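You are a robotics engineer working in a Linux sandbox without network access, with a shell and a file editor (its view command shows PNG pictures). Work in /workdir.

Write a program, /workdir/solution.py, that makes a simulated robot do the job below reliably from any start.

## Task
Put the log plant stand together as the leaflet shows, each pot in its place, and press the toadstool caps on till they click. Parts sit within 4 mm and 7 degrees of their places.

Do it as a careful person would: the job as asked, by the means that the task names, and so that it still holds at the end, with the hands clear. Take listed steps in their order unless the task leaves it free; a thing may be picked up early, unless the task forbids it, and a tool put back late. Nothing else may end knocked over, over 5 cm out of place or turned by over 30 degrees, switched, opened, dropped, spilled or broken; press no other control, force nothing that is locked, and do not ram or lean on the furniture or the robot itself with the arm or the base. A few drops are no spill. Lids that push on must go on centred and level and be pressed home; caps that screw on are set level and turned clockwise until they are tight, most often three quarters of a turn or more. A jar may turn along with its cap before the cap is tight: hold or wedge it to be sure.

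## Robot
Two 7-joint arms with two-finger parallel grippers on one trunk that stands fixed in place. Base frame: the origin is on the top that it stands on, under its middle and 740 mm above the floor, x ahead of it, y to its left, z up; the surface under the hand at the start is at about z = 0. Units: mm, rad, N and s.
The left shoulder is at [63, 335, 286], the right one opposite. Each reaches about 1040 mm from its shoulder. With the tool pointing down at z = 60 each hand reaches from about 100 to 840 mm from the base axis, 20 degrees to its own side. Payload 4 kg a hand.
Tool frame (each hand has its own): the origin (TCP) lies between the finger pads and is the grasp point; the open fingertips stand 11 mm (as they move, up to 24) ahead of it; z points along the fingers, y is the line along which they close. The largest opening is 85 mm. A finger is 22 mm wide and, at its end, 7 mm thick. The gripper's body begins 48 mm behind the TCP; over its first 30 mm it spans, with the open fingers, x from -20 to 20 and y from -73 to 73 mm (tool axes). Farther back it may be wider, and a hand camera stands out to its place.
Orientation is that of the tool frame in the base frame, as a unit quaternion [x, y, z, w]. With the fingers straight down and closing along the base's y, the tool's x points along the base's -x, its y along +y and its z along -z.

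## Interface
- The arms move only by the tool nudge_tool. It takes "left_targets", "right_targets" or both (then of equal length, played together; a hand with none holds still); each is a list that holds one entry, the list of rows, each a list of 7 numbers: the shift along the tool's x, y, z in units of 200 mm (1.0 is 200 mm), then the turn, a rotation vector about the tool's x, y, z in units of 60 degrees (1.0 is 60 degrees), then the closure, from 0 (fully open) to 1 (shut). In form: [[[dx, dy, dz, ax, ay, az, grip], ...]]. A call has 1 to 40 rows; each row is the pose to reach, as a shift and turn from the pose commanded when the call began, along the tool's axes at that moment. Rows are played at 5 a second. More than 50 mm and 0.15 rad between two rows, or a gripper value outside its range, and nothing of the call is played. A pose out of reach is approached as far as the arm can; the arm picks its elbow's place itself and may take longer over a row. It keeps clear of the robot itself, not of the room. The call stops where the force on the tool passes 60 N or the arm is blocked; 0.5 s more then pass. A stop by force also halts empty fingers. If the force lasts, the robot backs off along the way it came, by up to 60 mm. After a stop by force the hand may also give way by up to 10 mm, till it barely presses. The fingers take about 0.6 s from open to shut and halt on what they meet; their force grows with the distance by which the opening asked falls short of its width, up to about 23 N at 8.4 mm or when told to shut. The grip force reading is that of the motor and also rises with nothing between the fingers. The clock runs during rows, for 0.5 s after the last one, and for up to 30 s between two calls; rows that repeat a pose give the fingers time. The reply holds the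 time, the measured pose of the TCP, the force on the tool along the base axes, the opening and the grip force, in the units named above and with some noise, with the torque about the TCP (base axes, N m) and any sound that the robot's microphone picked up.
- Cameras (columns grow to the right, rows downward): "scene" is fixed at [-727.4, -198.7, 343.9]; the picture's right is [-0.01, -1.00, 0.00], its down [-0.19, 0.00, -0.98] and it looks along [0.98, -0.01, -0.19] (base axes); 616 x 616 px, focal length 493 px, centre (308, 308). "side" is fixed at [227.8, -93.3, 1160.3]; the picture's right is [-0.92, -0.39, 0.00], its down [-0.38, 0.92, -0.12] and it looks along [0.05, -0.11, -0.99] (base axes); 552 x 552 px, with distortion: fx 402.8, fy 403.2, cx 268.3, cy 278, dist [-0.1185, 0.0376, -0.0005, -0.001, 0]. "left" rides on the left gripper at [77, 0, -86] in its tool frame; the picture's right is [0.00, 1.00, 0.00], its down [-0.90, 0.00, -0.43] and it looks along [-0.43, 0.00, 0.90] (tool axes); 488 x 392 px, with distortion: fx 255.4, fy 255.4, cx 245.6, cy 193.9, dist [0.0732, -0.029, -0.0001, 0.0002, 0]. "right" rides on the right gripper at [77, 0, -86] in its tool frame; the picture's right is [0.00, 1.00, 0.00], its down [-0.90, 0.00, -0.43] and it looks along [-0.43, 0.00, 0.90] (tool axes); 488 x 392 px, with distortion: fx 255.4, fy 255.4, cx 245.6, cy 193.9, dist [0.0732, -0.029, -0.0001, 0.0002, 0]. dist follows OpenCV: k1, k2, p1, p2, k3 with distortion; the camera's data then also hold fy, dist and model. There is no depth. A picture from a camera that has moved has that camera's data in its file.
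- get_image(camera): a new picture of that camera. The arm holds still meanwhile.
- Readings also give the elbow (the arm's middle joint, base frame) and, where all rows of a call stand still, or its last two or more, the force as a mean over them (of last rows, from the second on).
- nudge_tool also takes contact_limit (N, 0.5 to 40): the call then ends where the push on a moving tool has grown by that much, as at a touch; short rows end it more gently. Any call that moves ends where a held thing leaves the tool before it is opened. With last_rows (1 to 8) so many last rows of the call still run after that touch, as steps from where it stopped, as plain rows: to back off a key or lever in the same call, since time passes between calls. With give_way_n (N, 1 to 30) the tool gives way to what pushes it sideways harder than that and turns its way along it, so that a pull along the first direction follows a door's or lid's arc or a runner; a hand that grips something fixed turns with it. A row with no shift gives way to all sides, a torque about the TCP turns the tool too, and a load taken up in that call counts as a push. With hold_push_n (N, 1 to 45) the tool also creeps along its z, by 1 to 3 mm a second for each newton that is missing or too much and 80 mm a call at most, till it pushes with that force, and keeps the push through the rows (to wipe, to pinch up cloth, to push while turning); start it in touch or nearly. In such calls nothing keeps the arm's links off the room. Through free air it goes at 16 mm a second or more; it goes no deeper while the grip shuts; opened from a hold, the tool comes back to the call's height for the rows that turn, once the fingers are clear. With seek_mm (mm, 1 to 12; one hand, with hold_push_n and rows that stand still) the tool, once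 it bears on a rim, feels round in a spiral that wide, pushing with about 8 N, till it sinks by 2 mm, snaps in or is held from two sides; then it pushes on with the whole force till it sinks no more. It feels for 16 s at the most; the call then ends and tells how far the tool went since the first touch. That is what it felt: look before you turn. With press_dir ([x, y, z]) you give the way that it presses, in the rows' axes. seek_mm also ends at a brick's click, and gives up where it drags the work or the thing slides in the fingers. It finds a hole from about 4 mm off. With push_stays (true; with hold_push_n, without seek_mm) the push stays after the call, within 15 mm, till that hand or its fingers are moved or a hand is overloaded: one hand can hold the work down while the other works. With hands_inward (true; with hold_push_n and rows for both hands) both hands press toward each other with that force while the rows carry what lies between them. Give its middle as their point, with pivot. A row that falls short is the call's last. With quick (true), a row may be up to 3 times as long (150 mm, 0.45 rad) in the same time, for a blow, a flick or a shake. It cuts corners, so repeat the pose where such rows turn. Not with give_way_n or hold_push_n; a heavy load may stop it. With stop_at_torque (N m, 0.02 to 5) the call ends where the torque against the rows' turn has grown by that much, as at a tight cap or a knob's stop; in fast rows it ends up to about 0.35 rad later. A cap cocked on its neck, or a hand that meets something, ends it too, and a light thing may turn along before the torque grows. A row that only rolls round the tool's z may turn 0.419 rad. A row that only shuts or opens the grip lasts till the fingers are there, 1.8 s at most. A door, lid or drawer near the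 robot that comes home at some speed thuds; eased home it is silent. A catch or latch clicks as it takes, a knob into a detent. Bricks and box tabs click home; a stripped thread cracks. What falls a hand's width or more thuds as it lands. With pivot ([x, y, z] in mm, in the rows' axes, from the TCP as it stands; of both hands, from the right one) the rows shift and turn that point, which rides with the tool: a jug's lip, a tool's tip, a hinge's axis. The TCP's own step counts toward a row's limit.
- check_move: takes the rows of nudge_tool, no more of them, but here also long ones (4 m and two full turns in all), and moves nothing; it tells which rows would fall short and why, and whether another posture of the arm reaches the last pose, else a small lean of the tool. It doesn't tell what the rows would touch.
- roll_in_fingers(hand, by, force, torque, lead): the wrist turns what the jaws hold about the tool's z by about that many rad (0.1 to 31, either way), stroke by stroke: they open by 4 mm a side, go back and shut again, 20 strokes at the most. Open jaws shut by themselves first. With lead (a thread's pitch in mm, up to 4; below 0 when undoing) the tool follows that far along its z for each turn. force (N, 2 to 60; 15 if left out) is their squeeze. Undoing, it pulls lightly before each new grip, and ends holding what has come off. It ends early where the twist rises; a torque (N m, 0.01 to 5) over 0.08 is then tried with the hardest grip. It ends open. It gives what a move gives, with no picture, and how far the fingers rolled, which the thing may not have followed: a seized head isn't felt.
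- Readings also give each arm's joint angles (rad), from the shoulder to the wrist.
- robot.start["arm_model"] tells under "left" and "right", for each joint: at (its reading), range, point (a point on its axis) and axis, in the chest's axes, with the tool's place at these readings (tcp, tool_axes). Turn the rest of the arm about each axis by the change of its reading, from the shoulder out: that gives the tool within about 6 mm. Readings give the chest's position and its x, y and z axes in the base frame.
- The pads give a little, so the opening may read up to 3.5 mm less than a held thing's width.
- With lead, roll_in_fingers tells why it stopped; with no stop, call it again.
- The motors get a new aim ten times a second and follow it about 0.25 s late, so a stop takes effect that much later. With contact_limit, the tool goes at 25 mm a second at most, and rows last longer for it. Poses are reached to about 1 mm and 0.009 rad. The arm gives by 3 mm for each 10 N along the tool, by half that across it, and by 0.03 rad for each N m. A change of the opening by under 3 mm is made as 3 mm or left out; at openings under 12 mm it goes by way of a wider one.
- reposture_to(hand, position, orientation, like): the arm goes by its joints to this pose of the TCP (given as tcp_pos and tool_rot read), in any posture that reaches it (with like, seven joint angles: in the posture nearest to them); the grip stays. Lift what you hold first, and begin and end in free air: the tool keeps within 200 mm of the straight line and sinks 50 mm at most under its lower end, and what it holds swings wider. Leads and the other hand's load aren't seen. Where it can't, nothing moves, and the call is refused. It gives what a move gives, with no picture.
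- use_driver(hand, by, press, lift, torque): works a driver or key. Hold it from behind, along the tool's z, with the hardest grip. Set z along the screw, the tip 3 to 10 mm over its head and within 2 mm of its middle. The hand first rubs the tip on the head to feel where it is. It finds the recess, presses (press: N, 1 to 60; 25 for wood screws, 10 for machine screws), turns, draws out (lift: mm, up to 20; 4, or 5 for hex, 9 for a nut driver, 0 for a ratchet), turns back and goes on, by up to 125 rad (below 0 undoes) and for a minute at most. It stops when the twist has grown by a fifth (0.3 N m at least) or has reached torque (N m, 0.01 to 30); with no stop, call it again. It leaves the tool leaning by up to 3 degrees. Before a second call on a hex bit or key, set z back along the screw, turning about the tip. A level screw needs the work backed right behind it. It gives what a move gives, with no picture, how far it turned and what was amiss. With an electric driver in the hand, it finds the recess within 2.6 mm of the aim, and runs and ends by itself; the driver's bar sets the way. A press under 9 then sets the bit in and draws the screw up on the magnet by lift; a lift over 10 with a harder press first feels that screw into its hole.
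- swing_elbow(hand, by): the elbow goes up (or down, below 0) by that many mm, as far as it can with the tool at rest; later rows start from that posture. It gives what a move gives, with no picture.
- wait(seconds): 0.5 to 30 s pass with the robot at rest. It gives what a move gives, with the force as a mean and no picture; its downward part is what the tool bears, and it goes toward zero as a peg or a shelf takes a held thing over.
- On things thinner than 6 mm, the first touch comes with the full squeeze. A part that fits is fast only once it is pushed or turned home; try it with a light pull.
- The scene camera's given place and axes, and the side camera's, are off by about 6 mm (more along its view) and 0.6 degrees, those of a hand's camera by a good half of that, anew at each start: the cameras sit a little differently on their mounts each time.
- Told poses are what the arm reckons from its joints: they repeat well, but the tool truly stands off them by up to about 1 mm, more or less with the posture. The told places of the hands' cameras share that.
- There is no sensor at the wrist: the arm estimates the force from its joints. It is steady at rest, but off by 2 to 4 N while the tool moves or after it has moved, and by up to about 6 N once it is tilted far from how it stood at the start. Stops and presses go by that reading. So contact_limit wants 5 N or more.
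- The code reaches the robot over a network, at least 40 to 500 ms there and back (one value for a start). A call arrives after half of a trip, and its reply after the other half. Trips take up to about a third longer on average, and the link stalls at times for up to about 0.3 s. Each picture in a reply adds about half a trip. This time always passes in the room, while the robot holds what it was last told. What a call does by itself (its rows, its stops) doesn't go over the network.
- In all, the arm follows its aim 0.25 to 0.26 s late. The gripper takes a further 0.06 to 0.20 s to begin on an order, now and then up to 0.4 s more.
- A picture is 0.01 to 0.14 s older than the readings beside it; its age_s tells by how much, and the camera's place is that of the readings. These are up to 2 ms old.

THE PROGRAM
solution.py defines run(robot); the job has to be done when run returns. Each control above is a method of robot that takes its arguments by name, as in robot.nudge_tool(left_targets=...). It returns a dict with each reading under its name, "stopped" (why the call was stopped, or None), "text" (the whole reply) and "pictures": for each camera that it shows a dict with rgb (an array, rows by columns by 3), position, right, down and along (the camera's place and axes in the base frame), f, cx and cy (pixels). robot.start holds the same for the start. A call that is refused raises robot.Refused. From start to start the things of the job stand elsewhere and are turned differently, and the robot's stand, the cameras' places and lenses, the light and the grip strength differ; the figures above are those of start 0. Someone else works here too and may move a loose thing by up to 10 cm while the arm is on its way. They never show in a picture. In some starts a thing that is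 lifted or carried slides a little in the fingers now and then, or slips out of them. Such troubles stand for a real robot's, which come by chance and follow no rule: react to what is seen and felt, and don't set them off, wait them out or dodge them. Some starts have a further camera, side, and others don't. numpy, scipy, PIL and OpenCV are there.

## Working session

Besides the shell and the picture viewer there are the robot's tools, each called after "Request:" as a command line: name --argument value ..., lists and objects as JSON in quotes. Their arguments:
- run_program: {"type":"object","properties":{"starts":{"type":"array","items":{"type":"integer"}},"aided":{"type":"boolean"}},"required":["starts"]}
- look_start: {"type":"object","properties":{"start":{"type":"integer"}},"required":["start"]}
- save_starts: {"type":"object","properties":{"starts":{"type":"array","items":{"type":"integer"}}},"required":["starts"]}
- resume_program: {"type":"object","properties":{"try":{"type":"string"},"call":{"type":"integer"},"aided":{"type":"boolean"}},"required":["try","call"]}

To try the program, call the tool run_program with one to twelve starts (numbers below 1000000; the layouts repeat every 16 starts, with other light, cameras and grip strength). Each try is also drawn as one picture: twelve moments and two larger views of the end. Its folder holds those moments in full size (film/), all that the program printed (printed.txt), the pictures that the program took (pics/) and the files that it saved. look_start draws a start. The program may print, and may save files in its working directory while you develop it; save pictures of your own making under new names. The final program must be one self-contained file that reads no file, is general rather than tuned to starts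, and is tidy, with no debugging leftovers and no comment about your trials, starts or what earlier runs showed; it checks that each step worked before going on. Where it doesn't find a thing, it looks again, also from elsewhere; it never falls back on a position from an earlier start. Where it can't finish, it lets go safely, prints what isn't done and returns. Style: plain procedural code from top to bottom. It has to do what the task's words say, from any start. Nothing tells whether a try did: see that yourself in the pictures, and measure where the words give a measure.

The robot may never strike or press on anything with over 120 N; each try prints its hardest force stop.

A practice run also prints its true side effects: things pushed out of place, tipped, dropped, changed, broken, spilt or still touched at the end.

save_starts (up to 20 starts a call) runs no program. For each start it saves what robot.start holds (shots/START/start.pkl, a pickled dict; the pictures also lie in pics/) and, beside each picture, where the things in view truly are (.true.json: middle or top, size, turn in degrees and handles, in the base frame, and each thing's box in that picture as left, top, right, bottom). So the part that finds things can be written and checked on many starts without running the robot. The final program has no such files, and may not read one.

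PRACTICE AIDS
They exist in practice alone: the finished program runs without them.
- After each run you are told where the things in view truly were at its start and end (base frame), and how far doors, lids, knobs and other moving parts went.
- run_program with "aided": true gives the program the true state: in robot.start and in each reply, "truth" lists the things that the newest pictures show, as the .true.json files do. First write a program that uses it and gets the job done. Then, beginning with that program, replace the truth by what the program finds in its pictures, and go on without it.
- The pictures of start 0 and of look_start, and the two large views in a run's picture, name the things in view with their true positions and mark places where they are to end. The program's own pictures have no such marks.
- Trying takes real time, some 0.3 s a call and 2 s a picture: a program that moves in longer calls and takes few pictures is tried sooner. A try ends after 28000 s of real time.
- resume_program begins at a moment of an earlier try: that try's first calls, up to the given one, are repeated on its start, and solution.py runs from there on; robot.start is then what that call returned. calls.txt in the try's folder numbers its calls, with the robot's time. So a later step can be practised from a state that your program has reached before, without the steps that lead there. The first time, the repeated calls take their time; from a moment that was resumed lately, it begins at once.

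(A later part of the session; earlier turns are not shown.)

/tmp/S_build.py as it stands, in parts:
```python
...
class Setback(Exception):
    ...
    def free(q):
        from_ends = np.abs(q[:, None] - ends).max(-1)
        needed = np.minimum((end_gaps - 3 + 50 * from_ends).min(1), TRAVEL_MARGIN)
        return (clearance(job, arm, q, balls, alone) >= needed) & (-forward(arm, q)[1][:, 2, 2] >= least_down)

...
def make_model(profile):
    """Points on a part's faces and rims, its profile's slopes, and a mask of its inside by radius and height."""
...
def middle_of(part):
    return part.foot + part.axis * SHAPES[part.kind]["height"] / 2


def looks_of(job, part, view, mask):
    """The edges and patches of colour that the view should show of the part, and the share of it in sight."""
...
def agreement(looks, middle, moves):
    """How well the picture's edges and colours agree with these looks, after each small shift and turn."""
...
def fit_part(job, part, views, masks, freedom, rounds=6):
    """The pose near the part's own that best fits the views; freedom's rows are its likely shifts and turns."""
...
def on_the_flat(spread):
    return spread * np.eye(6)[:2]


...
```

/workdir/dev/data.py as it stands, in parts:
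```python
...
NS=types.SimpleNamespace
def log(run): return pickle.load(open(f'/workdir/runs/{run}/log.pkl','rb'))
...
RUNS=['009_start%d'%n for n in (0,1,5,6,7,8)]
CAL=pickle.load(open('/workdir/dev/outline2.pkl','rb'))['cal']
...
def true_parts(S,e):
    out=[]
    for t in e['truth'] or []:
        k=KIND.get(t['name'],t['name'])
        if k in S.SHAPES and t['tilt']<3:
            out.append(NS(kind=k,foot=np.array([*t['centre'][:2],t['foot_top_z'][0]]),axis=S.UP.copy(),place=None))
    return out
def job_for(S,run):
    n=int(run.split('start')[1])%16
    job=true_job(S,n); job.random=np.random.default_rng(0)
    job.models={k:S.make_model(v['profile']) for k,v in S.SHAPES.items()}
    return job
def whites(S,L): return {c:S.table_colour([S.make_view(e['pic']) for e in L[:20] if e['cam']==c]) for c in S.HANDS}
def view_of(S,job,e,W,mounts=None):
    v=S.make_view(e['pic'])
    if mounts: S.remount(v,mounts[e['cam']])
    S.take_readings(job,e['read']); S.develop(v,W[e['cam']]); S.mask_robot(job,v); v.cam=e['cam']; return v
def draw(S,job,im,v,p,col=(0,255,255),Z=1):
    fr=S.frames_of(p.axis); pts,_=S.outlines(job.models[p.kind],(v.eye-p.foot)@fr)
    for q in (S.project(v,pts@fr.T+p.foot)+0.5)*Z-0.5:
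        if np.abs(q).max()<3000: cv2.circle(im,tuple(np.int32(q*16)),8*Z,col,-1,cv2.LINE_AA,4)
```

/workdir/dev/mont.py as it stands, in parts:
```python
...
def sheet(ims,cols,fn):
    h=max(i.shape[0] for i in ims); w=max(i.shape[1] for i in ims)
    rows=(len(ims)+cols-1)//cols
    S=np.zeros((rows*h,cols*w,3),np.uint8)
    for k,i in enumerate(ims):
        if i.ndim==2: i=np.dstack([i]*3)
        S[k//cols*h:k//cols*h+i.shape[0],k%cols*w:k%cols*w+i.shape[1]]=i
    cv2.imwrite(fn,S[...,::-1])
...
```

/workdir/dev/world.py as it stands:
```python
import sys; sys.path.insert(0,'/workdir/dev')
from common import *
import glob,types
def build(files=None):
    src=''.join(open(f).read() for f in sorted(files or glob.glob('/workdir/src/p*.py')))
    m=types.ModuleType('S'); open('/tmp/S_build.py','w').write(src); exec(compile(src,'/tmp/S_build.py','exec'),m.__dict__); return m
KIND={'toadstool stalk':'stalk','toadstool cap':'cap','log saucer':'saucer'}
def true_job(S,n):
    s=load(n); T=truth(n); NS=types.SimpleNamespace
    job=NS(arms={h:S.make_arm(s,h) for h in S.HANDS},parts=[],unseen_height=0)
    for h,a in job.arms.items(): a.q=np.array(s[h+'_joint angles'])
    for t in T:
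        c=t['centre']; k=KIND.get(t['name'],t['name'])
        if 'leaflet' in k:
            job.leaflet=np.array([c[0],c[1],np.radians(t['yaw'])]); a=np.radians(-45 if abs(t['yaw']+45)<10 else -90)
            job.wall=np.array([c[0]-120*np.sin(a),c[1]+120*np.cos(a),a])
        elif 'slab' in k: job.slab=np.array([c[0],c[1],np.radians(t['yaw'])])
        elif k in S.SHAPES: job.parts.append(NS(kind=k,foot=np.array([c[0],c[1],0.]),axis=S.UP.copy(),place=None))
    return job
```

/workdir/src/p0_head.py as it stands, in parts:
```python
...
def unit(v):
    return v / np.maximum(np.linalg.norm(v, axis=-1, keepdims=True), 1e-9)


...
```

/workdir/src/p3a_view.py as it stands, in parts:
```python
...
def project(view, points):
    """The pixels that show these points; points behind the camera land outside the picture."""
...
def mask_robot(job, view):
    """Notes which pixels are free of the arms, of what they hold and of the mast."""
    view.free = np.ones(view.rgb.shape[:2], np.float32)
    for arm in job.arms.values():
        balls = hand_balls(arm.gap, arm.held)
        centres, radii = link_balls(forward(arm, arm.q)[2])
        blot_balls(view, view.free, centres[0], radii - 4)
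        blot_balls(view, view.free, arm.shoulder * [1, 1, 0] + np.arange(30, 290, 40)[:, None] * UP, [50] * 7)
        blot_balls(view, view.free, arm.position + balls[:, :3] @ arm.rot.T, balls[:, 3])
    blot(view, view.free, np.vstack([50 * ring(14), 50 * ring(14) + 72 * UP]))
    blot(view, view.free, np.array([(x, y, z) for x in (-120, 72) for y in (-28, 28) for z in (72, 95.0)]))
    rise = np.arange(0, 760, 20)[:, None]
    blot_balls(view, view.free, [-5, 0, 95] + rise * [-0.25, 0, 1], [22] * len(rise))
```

View /workdir/view/v.png

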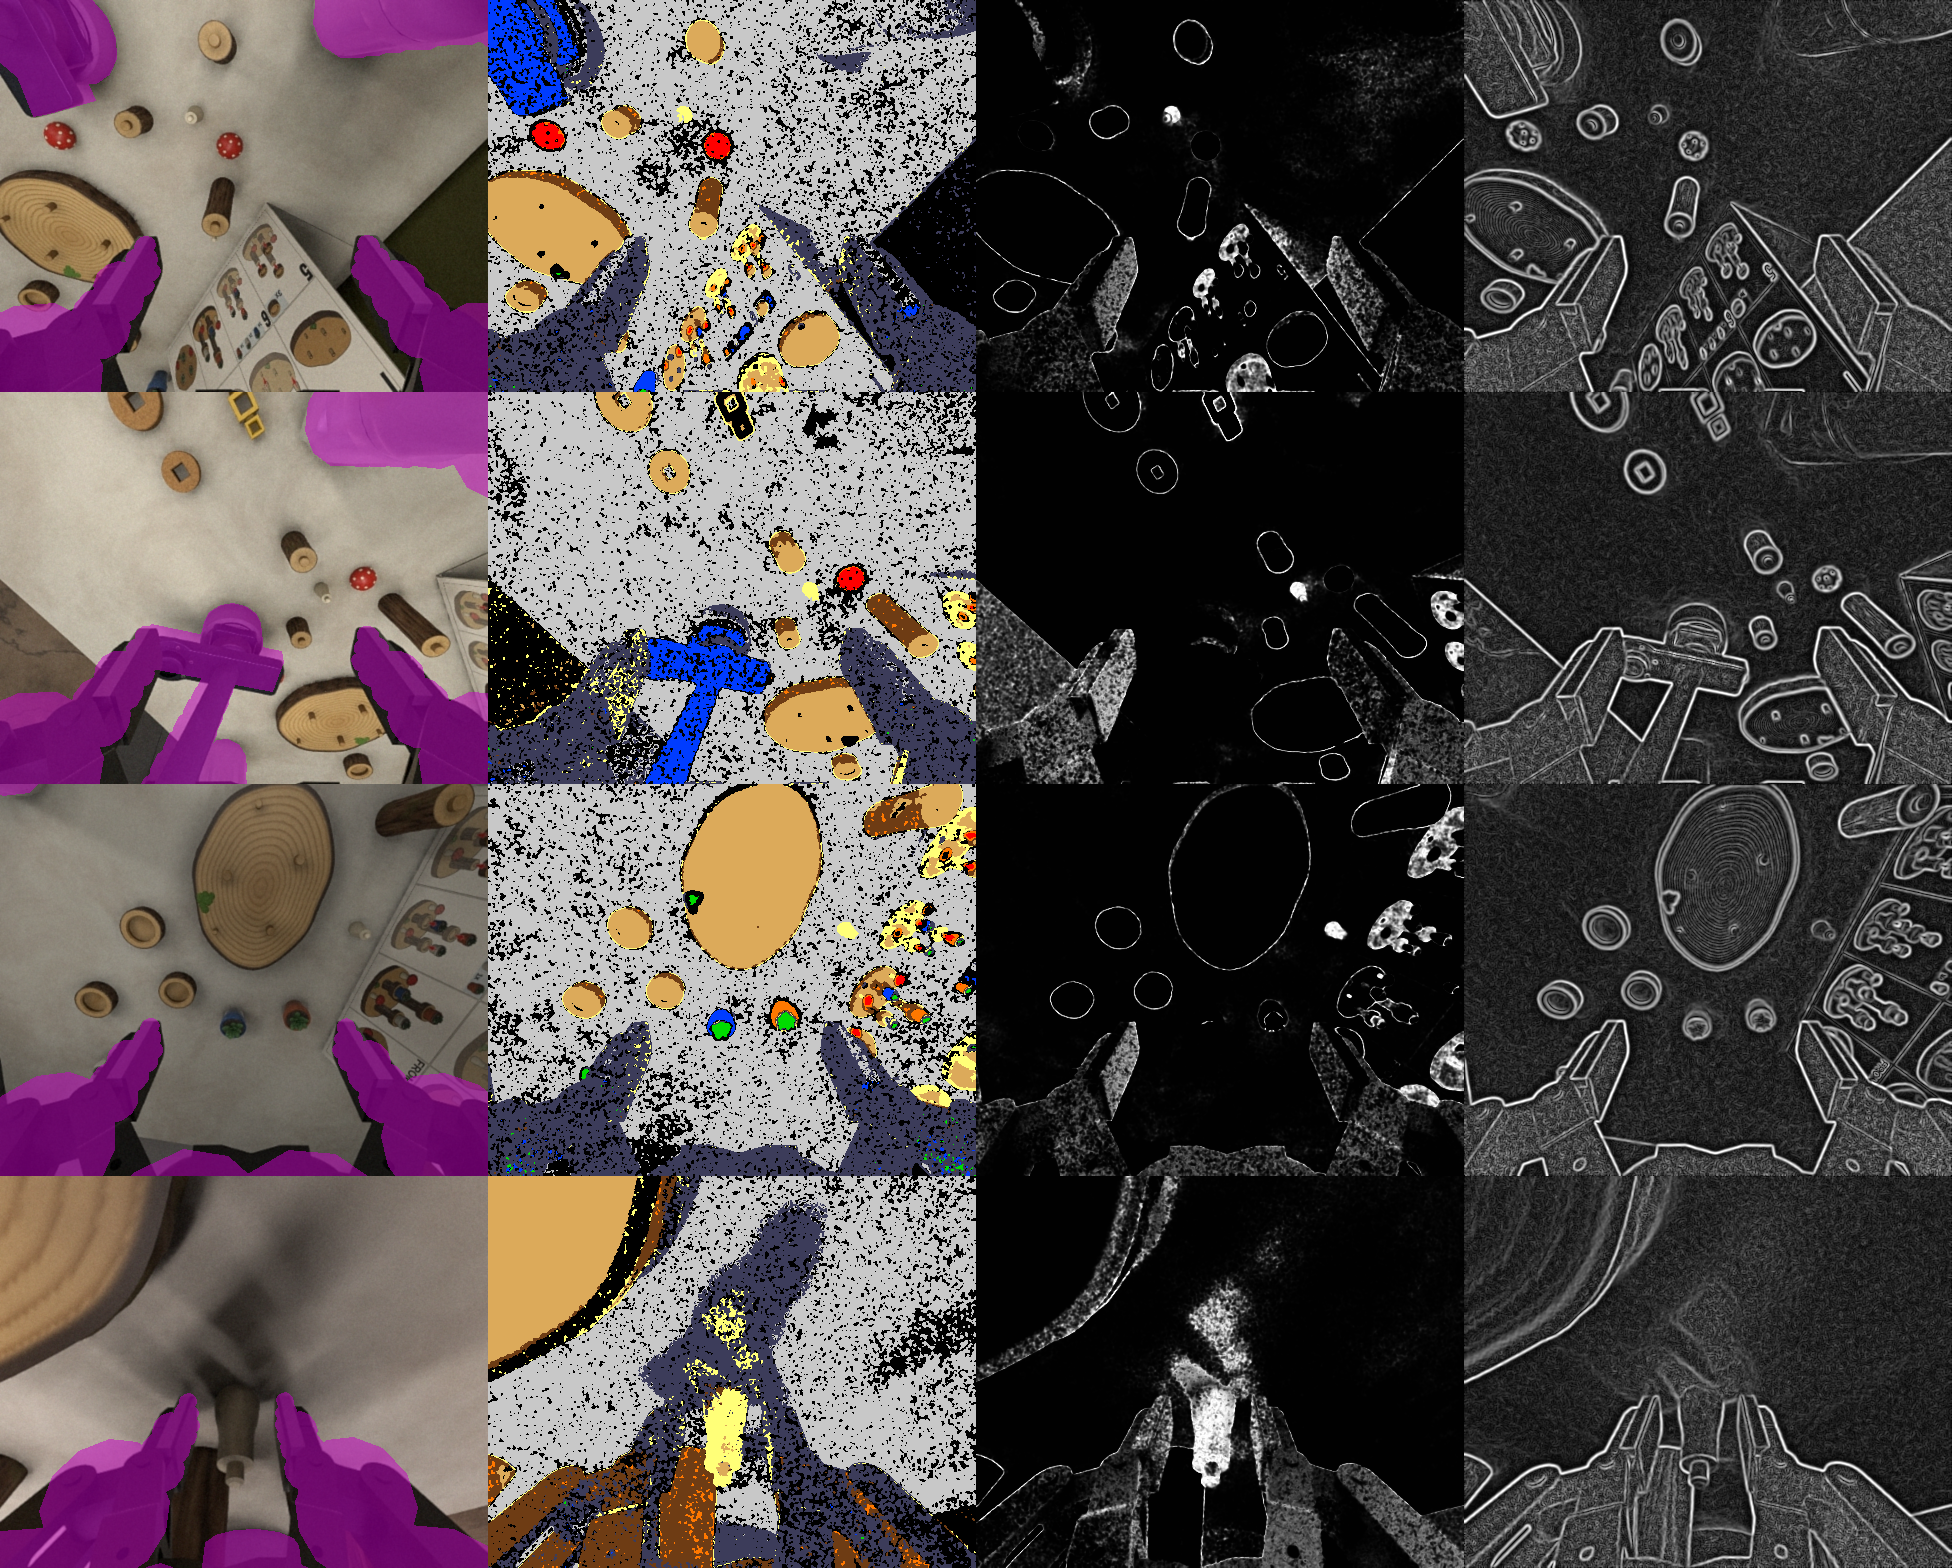

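```bash
cd /workdir && sed -i 's/blot_balls(view, view.free, arm.position + balls\[:, :3\] @ arm.rot.T, balls\[:, 3\])/blot_balls(view, view.free, arm.position + balls[:, :3] @ arm.rot.T, balls[:, 3] + 3)/' src/p3a_view.py && cat > dev/f1.py <<'E'
from data import *
import time,collections
S=build(); R=collections.defaultdict(list); bad=[]; rng=np.random.default_rng(1); t0=time.time(); n=0
for run in RUNS:
    L=log(run); job=job_for(S,run); W=whites(S,L)
    for i,e in enumerate(L):
        stage=e['tag'].split(' ')[-1]; kind=' '.join(e['tag'].split(' ')[:-1])
        if stage not in sys.argv[1].split(','): continue
        v=view_of(S,job,e,W,CAL[run][1]); arm=job.arms[e['cam']]
        P=[p for p in true_parts(S,e) if p.kind==kind]
        if not P: continue
        p=min(P,key=lambda p:np.linalg.norm(p.foot-arm.position-[0,0,-100*(stage in('hover','after'))]))
        if np.linalg.norm(p.foot[:2]-arm.position[:2])>(45 if stage=='hover' else 60): continue
        if stage in('held','over'):
            fr=np.zeros((3,6)); fr[0,:3]=arm.rot[:,0]*2.5; fr[1,:3]=S.UP*5; fr[2,3:]=arm.rot[:,1]*0.08
        else: fr=S.on_the_flat(4)
        d=rng.normal(0,0.7,len(fr))@fr
        q=NS(kind=kind,foot=p.foot+d[:3],axis=Rotation.from_rotvec(d[3:]).apply(p.axis))
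        mask=v.free if stage in('hover','after') else np.ones_like(v.free)
        f=S.fit_part(job,q,[v],[mask],fr); n+=1
        fl=np.column_stack([S.unit(np.cross(arm.rot[:,1],S.UP)),arm.rot[:,1],S.UP]); fl[:,0]*=np.sign(fl[:,0]@arm.rot[:,0])
        err=(f.foot-p.foot)@fl; tl=np.degrees(f.axis@fl[:,0])
        R[stage,kind.split(' ')[-1] if 'log' in kind else kind].append([*err,tl,f.edges,f.colours,f.seen])
        if np.linalg.norm(err)>float(sys.argv[2]):
            print(run,i,e['tag'],err.round(1),tl.round(1),round(f.edges,2),round(f.colours,2))
            im=cv2.resize(np.uint8((v.rgb/255)**.7*255),None,fx=2,fy=2); draw(S,job,im,v,f,Z=2); c=np.int32(S.project(v,S.middle_of(p))*2); im=np.pad(im,((200,200),(200,200),(0,0)))[c[1]+40:c[1]+360,c[0]+40:c[0]+360].copy()
            cv2.putText(im,f"{run[9:]} {i} {e['tag']}",(5,18),0,.6,(255,255,0),2); bad.append(im)
np.set_printoptions(linewidth=200,suppress=True,precision=2)
for k in sorted(R): a=np.array(R[k]); print('%-22s'%' '.join(k),len(a),'mean',a[:,:4].mean(0),'sd',a[:,:4].std(0),'min',a[:,4:].min(0),'med',np.median(a[:,4:],0))
print((time.time()-t0)/n)
if bad: sheet(bad[:24],6,'/workdir/view/v.png')
E
cd dev; python3 f1.py hover,open,after 1.8
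```

```text
009_start0 31 stalk after [1.  1.9 0. ] 0.0 0.83 0.89
009_start0 51 medium log open [1.9 0.2 0. ] 0.0 1.43 0.53
009_start0 56 tall log hover [ 1.6 -1.2  0. ] 0.0 1.57 0.82
009_start0 62 saucer hover [ 1.5 -1.1  0. ] 0.0 1.08 0.83
009_start0 74 white pot hover [ 1.  -1.8  0. ] 0.0 0.89 0.32
009_start0 80 orange pot hover [ 1.8 -0.5  0. ] 0.0 1.09 0.46
009_start0 85 orange pot after [2.1 0.1 0. ] 0.0 0.9 0.37
009_start1 27 stalk open [-1.9  0.1  0. ] 0.0 0.49 0.72
009_start1 33 cap open [-2.   0.5  0. ] 0.0 0.91 0.69
009_start1 93 orange pot open [-1.3  1.5  0. ] 0.0 0.92 0.34
009_start5 28 cap open [-2.4 -0.5  0. ] 0.0 1.25 0.62
009_start5 35 cap hover [-0.1 -2.1  0. ] 0.0 1.26 0.72
009_start5 36 cap open [0.6 6.4 0. ] 0.0 0.38 -1.0
009_start5 42 short log open [-1.8  0.5  0. ] 0.0 1.23 0.81
009_start5 52 medium log after [ 1.3 -1.6  0. ] 0.0 1.03 0.91
009_start5 66 saucer open [-2.2  0.5  0. ] 0.0 0.9 0.63
009_start5 71 saucer hover [ 0.9 -2.6  0. ] 0.0 1.01 0.87
009_start5 72 saucer open [ 0.2 -2.   0. ] 0.0 0.92 0.64
009_start5 76 saucer after [ 0.5 -1.8  0. ] 0.0 0.78 0.93
009_start5 83 white pot hover [-2.  -2.1  0. ] 0.0 0.74 0.32
009_start5 84 white pot open [-2.6 -1.8  0. ] 0.0 0.75 0.33
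009_start5 89 orange pot hover [-1.4 -1.7  0. ] 0.0 1.0 0.35
009_start5 90 orange pot open [-2.4 -1.5  0. ] 0.0 0.99 0.41
009_start6 30 cap hover [-1.9 -0.   0. ] 0.0 1.25 0.75
009_start6 31 cap open [-3.7  0.1  0. ] 0.0 1.02 0.55
009_start6 35 cap after [-2.   0.5  0. ] 0.0 1.06 0.68
009_start6 37 cap open [-5.6  1.   0. ] 0.0 1.2 0.63
009_start6 41 cap after [-3.1 -0.4  0. ] 0.0 1.27 0.67
009_start6 60 saucer hover [ 1.6 -2.3  0. ] 0.0 1.02 0.78
009_start6 61 saucer open [ 1.7 -2.   0. ] 0.0 0.89 0.39
009_start6 65 saucer after [ 0.7 -2.4  0. ] 0.0 0.86 0.87
009_start6 66 saucer hover [ 1.5 -2.1  0. ] 0.0 1.02 0.82
009_start6 67 saucer open [ 1.4 -1.9  0. ] 0.0 0.9 0.47
009_start6 71 saucer after [ 0.6 -2.1  0. ] 0.0 0.96 0.88
009_start6 72 saucer hover [ 0.5 -3.1  0. ] 0.0 0.94 0.85
009_start6 73 saucer open [ 0.5 -2.9  0. ] 0.0 0.67 0.74
009_start6 79 saucer hover [ 0.2 -2.7  0. ] 0.0 0.94 0.82
009_start6 80 saucer open [-0.2 -2.6  0. ] 0.0 0.67 0.68
009_start6 90 blue pot after [-1.7  1.2  0. ] 0.0 1.29 0.32
009_start6 96 white pot after [-1.9  1.   0. ] 0.0 1.1 0.35
009_start6 97 orange pot hover [-1.9  0.5  0. ] 0.0 1.03 0.34
009_start6 98 orange pot open [-1.9 -0.1  0. ] 0.0 0.96 0.35
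009_start6 102 orange pot after [-2.   0.4  0. ] 0.0 0.96 0.38
009_start7 20 stalk open [ 1.8 -0.4  0. ] 0.0 0.9 0.68
009_start7 32 cap open [-1.5  1.2  0. ] 0.0 1.13 0.63
009_start7 37 cap hover [-3.3 -1.6  0. ] 0.0 1.28 0.72
009_start7 38 cap open [-3.9 -1.9  0. ] 0.0 0.99 0.72
009_start7 42 cap after [-2.9 -0.3  0. ] 0.0 0.99 0.74
009_start7 44 short log open [-0.6 -2.2  0. ] 0.0 1.11 0.81
009_start7 48 short log after [ 0.3 -2.3  0. ] 0.0 0.89 0.75
009_start7 54 medium log after [-2.  -0.1  0. ] 0.0 1.15 0.85
009_start7 67 saucer hover [-1.3 -1.3  0. ] 0.0 1.02 0.91
009_start7 68 saucer open [-1.8 -1.3  0. ] 0.0 0.76 0.71
009_start7 72 saucer after [-1.3 -2.7  0. ] 0.0 0.78 0.89
009_start7 80 saucer hover [-2.1 -0.5  0. ] 0.0 0.97 0.84
009_start7 81 saucer open [-1.9 -1.1  0. ] 0.0 0.85 0.72
009_start7 85 saucer after [-0.6 -2.2  0. ] 0.0 0.89 0.86
009_start7 86 blue pot hover [-0.9 -2.7  0. ] 0.0 1.16 0.35
009_start7 87 blue pot open [-0.7 -2.9  0. ] 0.0 1.11 0.39
009_start7 91 blue pot after [ 1.3 -1.5  0. ] 0.0 1.3 0.29
009_start7 92 white pot hover [ 2.8 -0.7  0. ] 0.0 0.74 0.29
009_start7 93 white pot open [ 2.2 -0.8  0. ] 0.0 0.78 0.24
009_start7 99 orange pot hover [ 1.9 -0.3  0. ] 0.0 1.07 0.42
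009_start7 106 orange pot hover [ 2.3 -0.9  0. ] 0.0 1.06 0.42
009_start7 107 orange pot open [ 1.9 -1.6  0. ] 0.0 0.99 0.46
009_start8 39 cap open [-1.6  1.2  0. ] 0.0 0.92 0.72
009_start8 56 tall log hover [ 0.9 -1.7  0. ] 0.0 1.46 0.76
009_start8 57 tall log open [ 0.5 -1.8  0. ] 0.0 1.47 0.64
009_start8 68 saucer hover [0.1 1.9 0. ] 0.0 1.01 0.92
009_start8 69 saucer open [-0.2  1.8  0. ] 0.0 0.89 0.52
009_start8 75 saucer open [-1.7 -1.1  0. ] 0.0 0.95 0.55
009_start8 87 white pot open [-2.  -0.8  0. ] 0.0 0.74 0.19
009_start8 92 orange pot hover [-0.5 -1.7  0. ] 0.0 0.98 0.41
009_start8 93 orange pot open [-0.8 -1.8  0. ] 0.0 0.85 0.39
after blue pot         5 mean [-0.36 -0.41  0.    0.  ] sd [1.17 1.03 0.   0.  ] min [0.81 0.12 1.  ] med [0.91 0.22 1.  ]
after cap              12 mean [-1.04  0.13  0.    0.  ] sd [1.06 0.93 0.   0.  ] min [0.99 0.65 1.  ] med [1.12 0.69 1.  ]
after log              18 mean [ 0.04 -0.31  0.    0.  ] sd [0.66 0.97 0.   0.  ] min [0.76 0.75 1.  ] med [0.96 0.89 1.  ]
after orange pot       6 mean [-0.02 -0.04  0.    0.  ] sd [1.34 0.89 0.   0.  ] min [0.78 0.33 1.  ] med [0.85 0.37 1.  ]
after saucer           17 mean [ 0.18 -0.63  0.    0.  ] sd [0.76 1.25 0.   0.  ] min [0.74 0.83 1.  ] med [0.84 0.88 1.  ]
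after stalk            12 mean [0.14 0.21 0.   0.  ] sd [0.7  0.86 0.   0.  ] min [ 0.38 -0.45  1.  ] med [0.68 0.18 1.  ]
after white pot        5 mean [ 0.04 -0.09  0.    0.  ] sd [1.26 0.92 0.   0.  ] min [ 0.83 -0.03  1.  ] med [0.95 0.25 1.  ]
hover blue pot         5 mean [-0.17 -0.61  0.    0.  ] sd [1.03 1.16 0.   0.  ] min [0.84 0.3  1.  ] med [0.89 0.31 1.  ]
hover cap              13 mean [-0.95 -0.32  0.    0.  ] sd [0.96 0.81 0.   0.  ] min [1.17 0.69 1.  ] med [1.25 0.72 1.  ]
hover log              18 mean [ 0.27 -0.07  0.    0.  ] sd [0.73 0.91 0.   0.  ] min [1.1  0.74 0.91] med [1.35 0.86 1.  ]
hover orange pot       7 mean [ 0.25 -0.43  0.    0.  ] sd [1.58 1.09 0.   0.  ] min [0.98 0.32 1.  ] med [1.03 0.41 1.  ]
hover saucer           19 mean [-0.11 -0.73  0.    0.  ] sd [1.07 1.4  0.   0.  ] min [0.94 0.61 1.  ] med [1.02 0.85 1.  ]
hover stalk            12 mean [0.26 0.15 0.   0.  ] sd [0.58 0.59 0.   0.  ] min [0.48 0.77 1.  ] med [0.65 0.85 1.  ]
hover white pot        6 mean [-0.07 -0.71  0.    0.  ] sd [1.59 1.07 0.   0.  ] min [0.54 0.18 1.  ] med [0.74 0.29 1.  ]
open blue pot          5 mean [-0.28 -0.61  0.    0.  ] sd [0.8  1.33 0.   0.  ] min [0.84 0.25 1.  ] med [0.89 0.41 1.  ]
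open cap               12 mean [-2.04  0.61  0.    0.  ] sd [1.59 1.97 0.   0.  ] min [ 0.38 -1.    1.  ] med [1.02 0.68 1.  ]
open log               18 mean [-0.03 -0.15  0.    0.  ] sd [0.91 0.89 0.   0.  ] min [1.05 0.34 1.  ] med [1.23 0.66 1.  ]
open orange pot        7 mean [-0.23 -0.63  0.    0.  ] sd [1.66 1.07 0.   0.  ] min [0.85 0.34 1.  ] med [0.98 0.41 1.  ]
open saucer            19 mean [-0.37 -0.63  0.    0.  ] sd [1.23 1.32 0.   0.  ] min [0.67 0.25 1.  ] med [0.89 0.64 1.  ]
open stalk             12 mean [-0.34  0.07  0.    0.  ] sd [0.89 0.7  0.   0.  ] min [0.49 0.51 1.  ] med [0.87 0.79 1.  ]
open white pot         6 mean [-0.52 -0.62  0.    0.  ] sd [1.63 0.94 0.   0.  ] min [0.6  0.13 1.  ] med [0.74 0.25 1.  ]
0.06434628392896082
```

View /workdir/view/v.png

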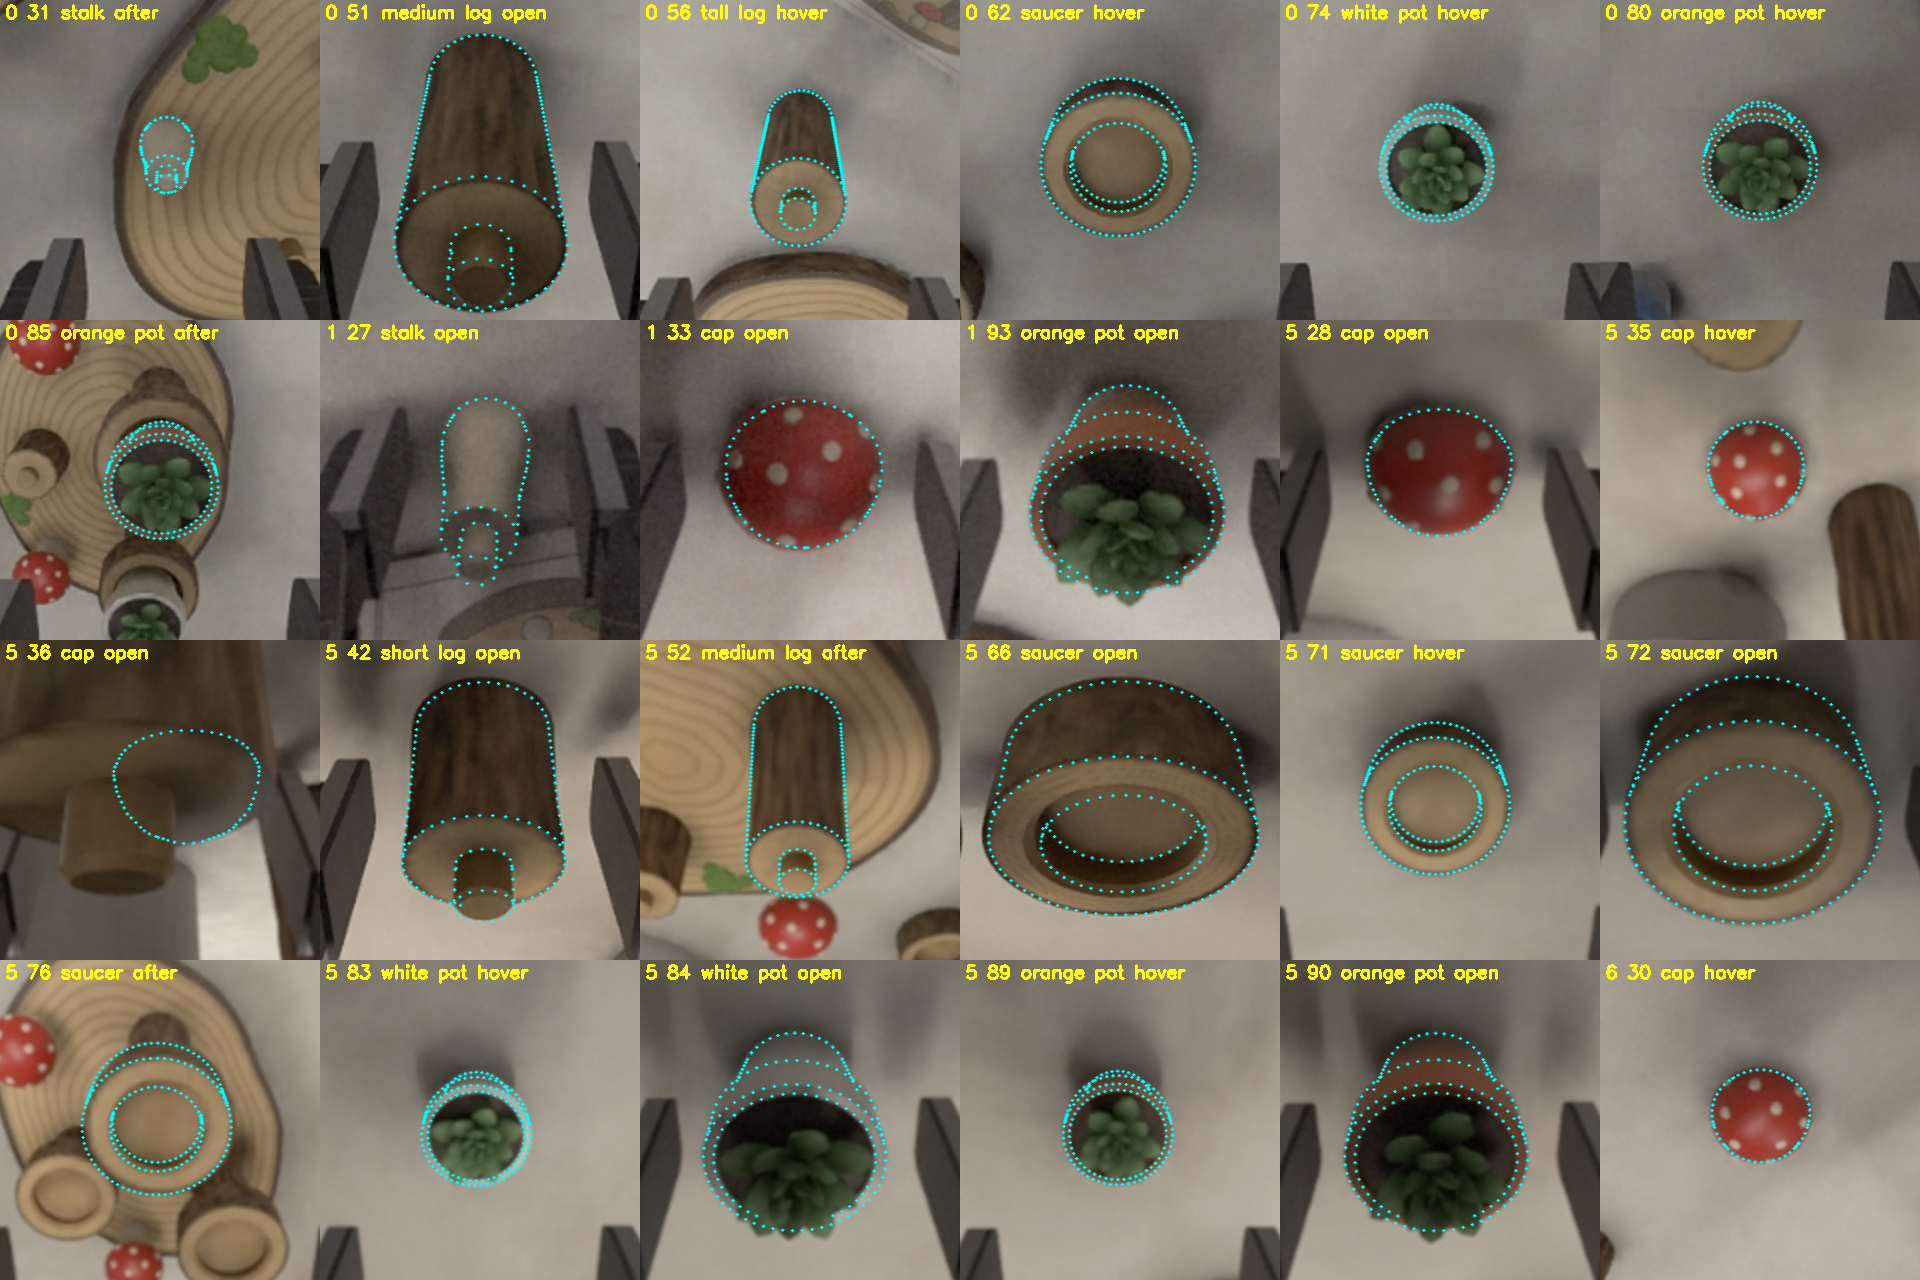

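```bash
cd /workdir && cat > dev/f2.py <<'E'
from data import *
import time,collections
S=build(); G=collections.defaultdict(list)
for run in RUNS:
    L=log(run); job=job_for(S,run); W=whites(S,L)
    for i,e in enumerate(L):
        if not e['tag'].endswith('open') or not L[i+1]['tag'].endswith('shut'): continue
        kind=e['tag'][:-5]
        vs=[view_of(S,job,x,W,CAL[run][1]) for x in (L[i-1],e)]; arm=job.arms[e['cam']]
        for v in vs: v.free[:]=1; del v.rgb,v.warmth
        P=[p for p in true_parts(S,e) if p.kind==kind]
        if not P: continue
        p=min(P,key=lambda p:np.linalg.norm(p.foot-arm.position)); p.truth=p.foot.copy(); p.x=S.unit(np.cross(arm.rot[:,1],S.UP)); p.x*=np.sign(p.x@arm.rot[:,0])
        if kind in sys.argv[1] or kind.split(' ')[-1] in sys.argv[1]: G[kind.split(' ')[-1]].append((p,vs))
def cap(a): return [(a[0],0,'cream'),(a[1],a[2],'red'),(a[3],7.5,'red'),(a[4],12,'red'),(a[5],16.3,'red'),(a[6],19,'red'),(0,20,'red')]
def stalk(a): return [(a[0],0,'cream'),(a[1],6,'cream'),(a[2],13,'cream'),(a[3],24,'cream'),(a[4],a[5],'cream'),(a[6],a[5],'cream'),(a[6],a[7],'cream'),(0,a[7],'cream')]
def saucer(a): return [(a[0],0,'tan'),(a[1],a[2],'bark'),(a[3],a[2],'tan'),(a[4],a[5],'tan'),(0,a[5],'tan')]
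def logp(a,h): return [(a[0],0,'tan'),(a[1],h+a[2],'bark'),(a[3],h+a[2],'tan'),(a[3],h+a[4],'tan'),(0,h+a[4],'tan')]
def pot(a,c): return [(a[0],0,c),(a[1],a[2],c),(a[3],a[2]+1,c),(a[3],a[4],c),(a[5],a[4],c),(a[5]-.3,36.5,'soil'),(11,37,'soil'),(15,44,'leaf'),(8,48,'leaf'),(0,49,'leaf')]
A=dict(cap=[18,19.4,3,18.8,16.5,12.5,7],stalk=[9.6,10.7,10,8,7.3,36,3.5,44],saucer=[28.7,28.7,22,18.5,17.8,14],log=[18,17.2,0,6,9],pot=[16,19.5,26,21.7,38,19.3])
def setm(k,a):
    if k=='log':
        for n,h in (('short',40),('medium',75),('tall',110)): job.models[n+' log']=S.make_model(logp(a,h))
    elif k=='pot':
        for c in ('blue','white','orange'): job.models[c+' pot']=S.make_model(pot(a,c))
    else: job.models[k]=S.make_model(globals()[k](a))
for k,g in G.items():
    a=np.array(A[k],float)
    def tot(a):
        setm(k,a); return np.mean([S.agreement(S.looks_of(job,p,v,v.free),p.foot,np.zeros((1,6)))[0][0] for p,vs in g if p.ok for v in vs])
    for it,st in enumerate((.6,.5,.4,.3,.2)):
        setm(k,a); E=[]
        for p,vs in g:
            f=S.fit_part(job,p,vs,[v.free for v in vs],S.on_the_flat(2)); p.foot=f.foot; p.ok=f.colours>0.05; E.append((p.foot-p.truth)@p.x)
        cur=tot(a); print(k,a.round(1).tolist(),round(cur,3),'bias',np.median(E).round(2),np.std(E).round(2))
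        for j in range(len(a)):
            for sg in (st,-st):
                b=a.copy(); b[j]+=sg; t=tot(b)
                if t>cur: a,cur=b,t; break
    print(k,a.round(1).tolist())
E
cd dev; (python3 f2.py cap,stalk,saucer > /tmp/a.txt &  python3 f2.py log,pot > /tmp/b.txt; wait); cat /tmp/a.txt /tmp/b.txt
```

```text
stalk [9.6, 10.7, 10.0, 8.0, 7.3, 36.0, 3.5, 44.0] 0.718 bias 0.07 0.6
stalk [10.2, 11.3, 10.0, 8.0, 7.3, 36.6, 3.5, 43.4] 0.804 bias -0.14 0.64
stalk [10.2, 11.3, 10.0, 8.0, 7.3, 36.6, 3.5, 43.4] 0.804 bias -0.14 0.65
stalk [10.2, 11.3, 10.0, 8.0, 7.3, 36.6, 3.5, 43.4] 0.804 bias -0.14 0.64
stalk [10.2, 11.3, 10.0, 8.0, 7.3, 36.6, 3.5, 43.4] 0.804 bias -0.14 0.64
stalk [10.2, 11.5, 10.0, 8.0, 7.5, 36.6, 3.5, 43.4]
cap [18.0, 19.4, 3.0, 18.8, 16.5, 12.5, 7.0] 1.214 bias -1.1 0.75
cap [17.4, 20.0, 3.6, 18.8, 17.1, 13.1, 7.6] 1.309 bias -1.12 0.71
cap [16.9, 20.0, 3.6, 19.3, 17.1, 13.6, 8.1] 1.326 bias -0.94 0.69
cap [16.5, 20.0, 3.6, 19.3, 17.1, 13.6, 8.5] 1.329 bias -0.92 0.74
cap [16.5, 20.0, 3.9, 19.0, 17.1, 13.6, 8.8] 1.335 bias -0.77 0.72
cap [16.5, 20.0, 3.9, 19.2, 17.1, 13.6, 9.0]
saucer [28.7, 28.7, 22.0, 18.5, 17.8, 14.0] 0.936 bias -0.16 1.07
saucer [28.7, 28.7, 22.6, 19.1, 18.4, 14.6] 0.987 bias 0.05 1.07
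saucer [28.7, 28.7, 22.6, 19.6, 18.4, 14.6] 1.004 bias 0.06 1.05
saucer [28.7, 28.7, 22.6, 20.0, 18.4, 14.2] 1.016 bias 0.04 1.07
saucer [29.0, 28.7, 22.6, 20.0, 18.7, 14.2] 1.025 bias -0.22 1.07
saucer [29.0, 28.7, 22.6, 20.2, 18.5, 14.2]
log [18.0, 17.2, 0.0, 6.0, 9.0] 1.284 bias 0.15 0.73
log [18.6, 16.6, 0.6, 6.0, 8.4] 1.396 bias -0.08 0.8
log [18.6, 16.6, 0.6, 6.0, 7.9] 1.397 bias -0.13 0.79
log [18.6, 16.6, 0.6, 6.0, 7.9] 1.397 bias -0.13 0.78
log [18.9, 16.6, 0.6, 6.0, 7.9] 1.404 bias -0.21 0.81
log [18.9, 16.6, 0.6, 5.8, 8.1]
pot [16.0, 19.5, 26.0, 21.7, 38.0, 19.3] 0.888 bias -0.59 1.41
pot [16.0, 19.5, 25.4, 21.7, 38.0, 18.7] 0.957 bias -0.3 1.51
pot [16.0, 20.0, 24.9, 21.7, 38.0, 18.7] 0.961 bias -0.42 1.52
pot [16.0, 20.0, 24.9, 21.7, 38.0, 18.7] 0.961 bias -0.41 1.53
pot [16.0, 20.0, 24.9, 22.0, 38.0, 18.7] 0.966 bias -0.54 1.52
pot [16.0, 20.2, 25.1, 22.0, 37.8, 18.7]
```

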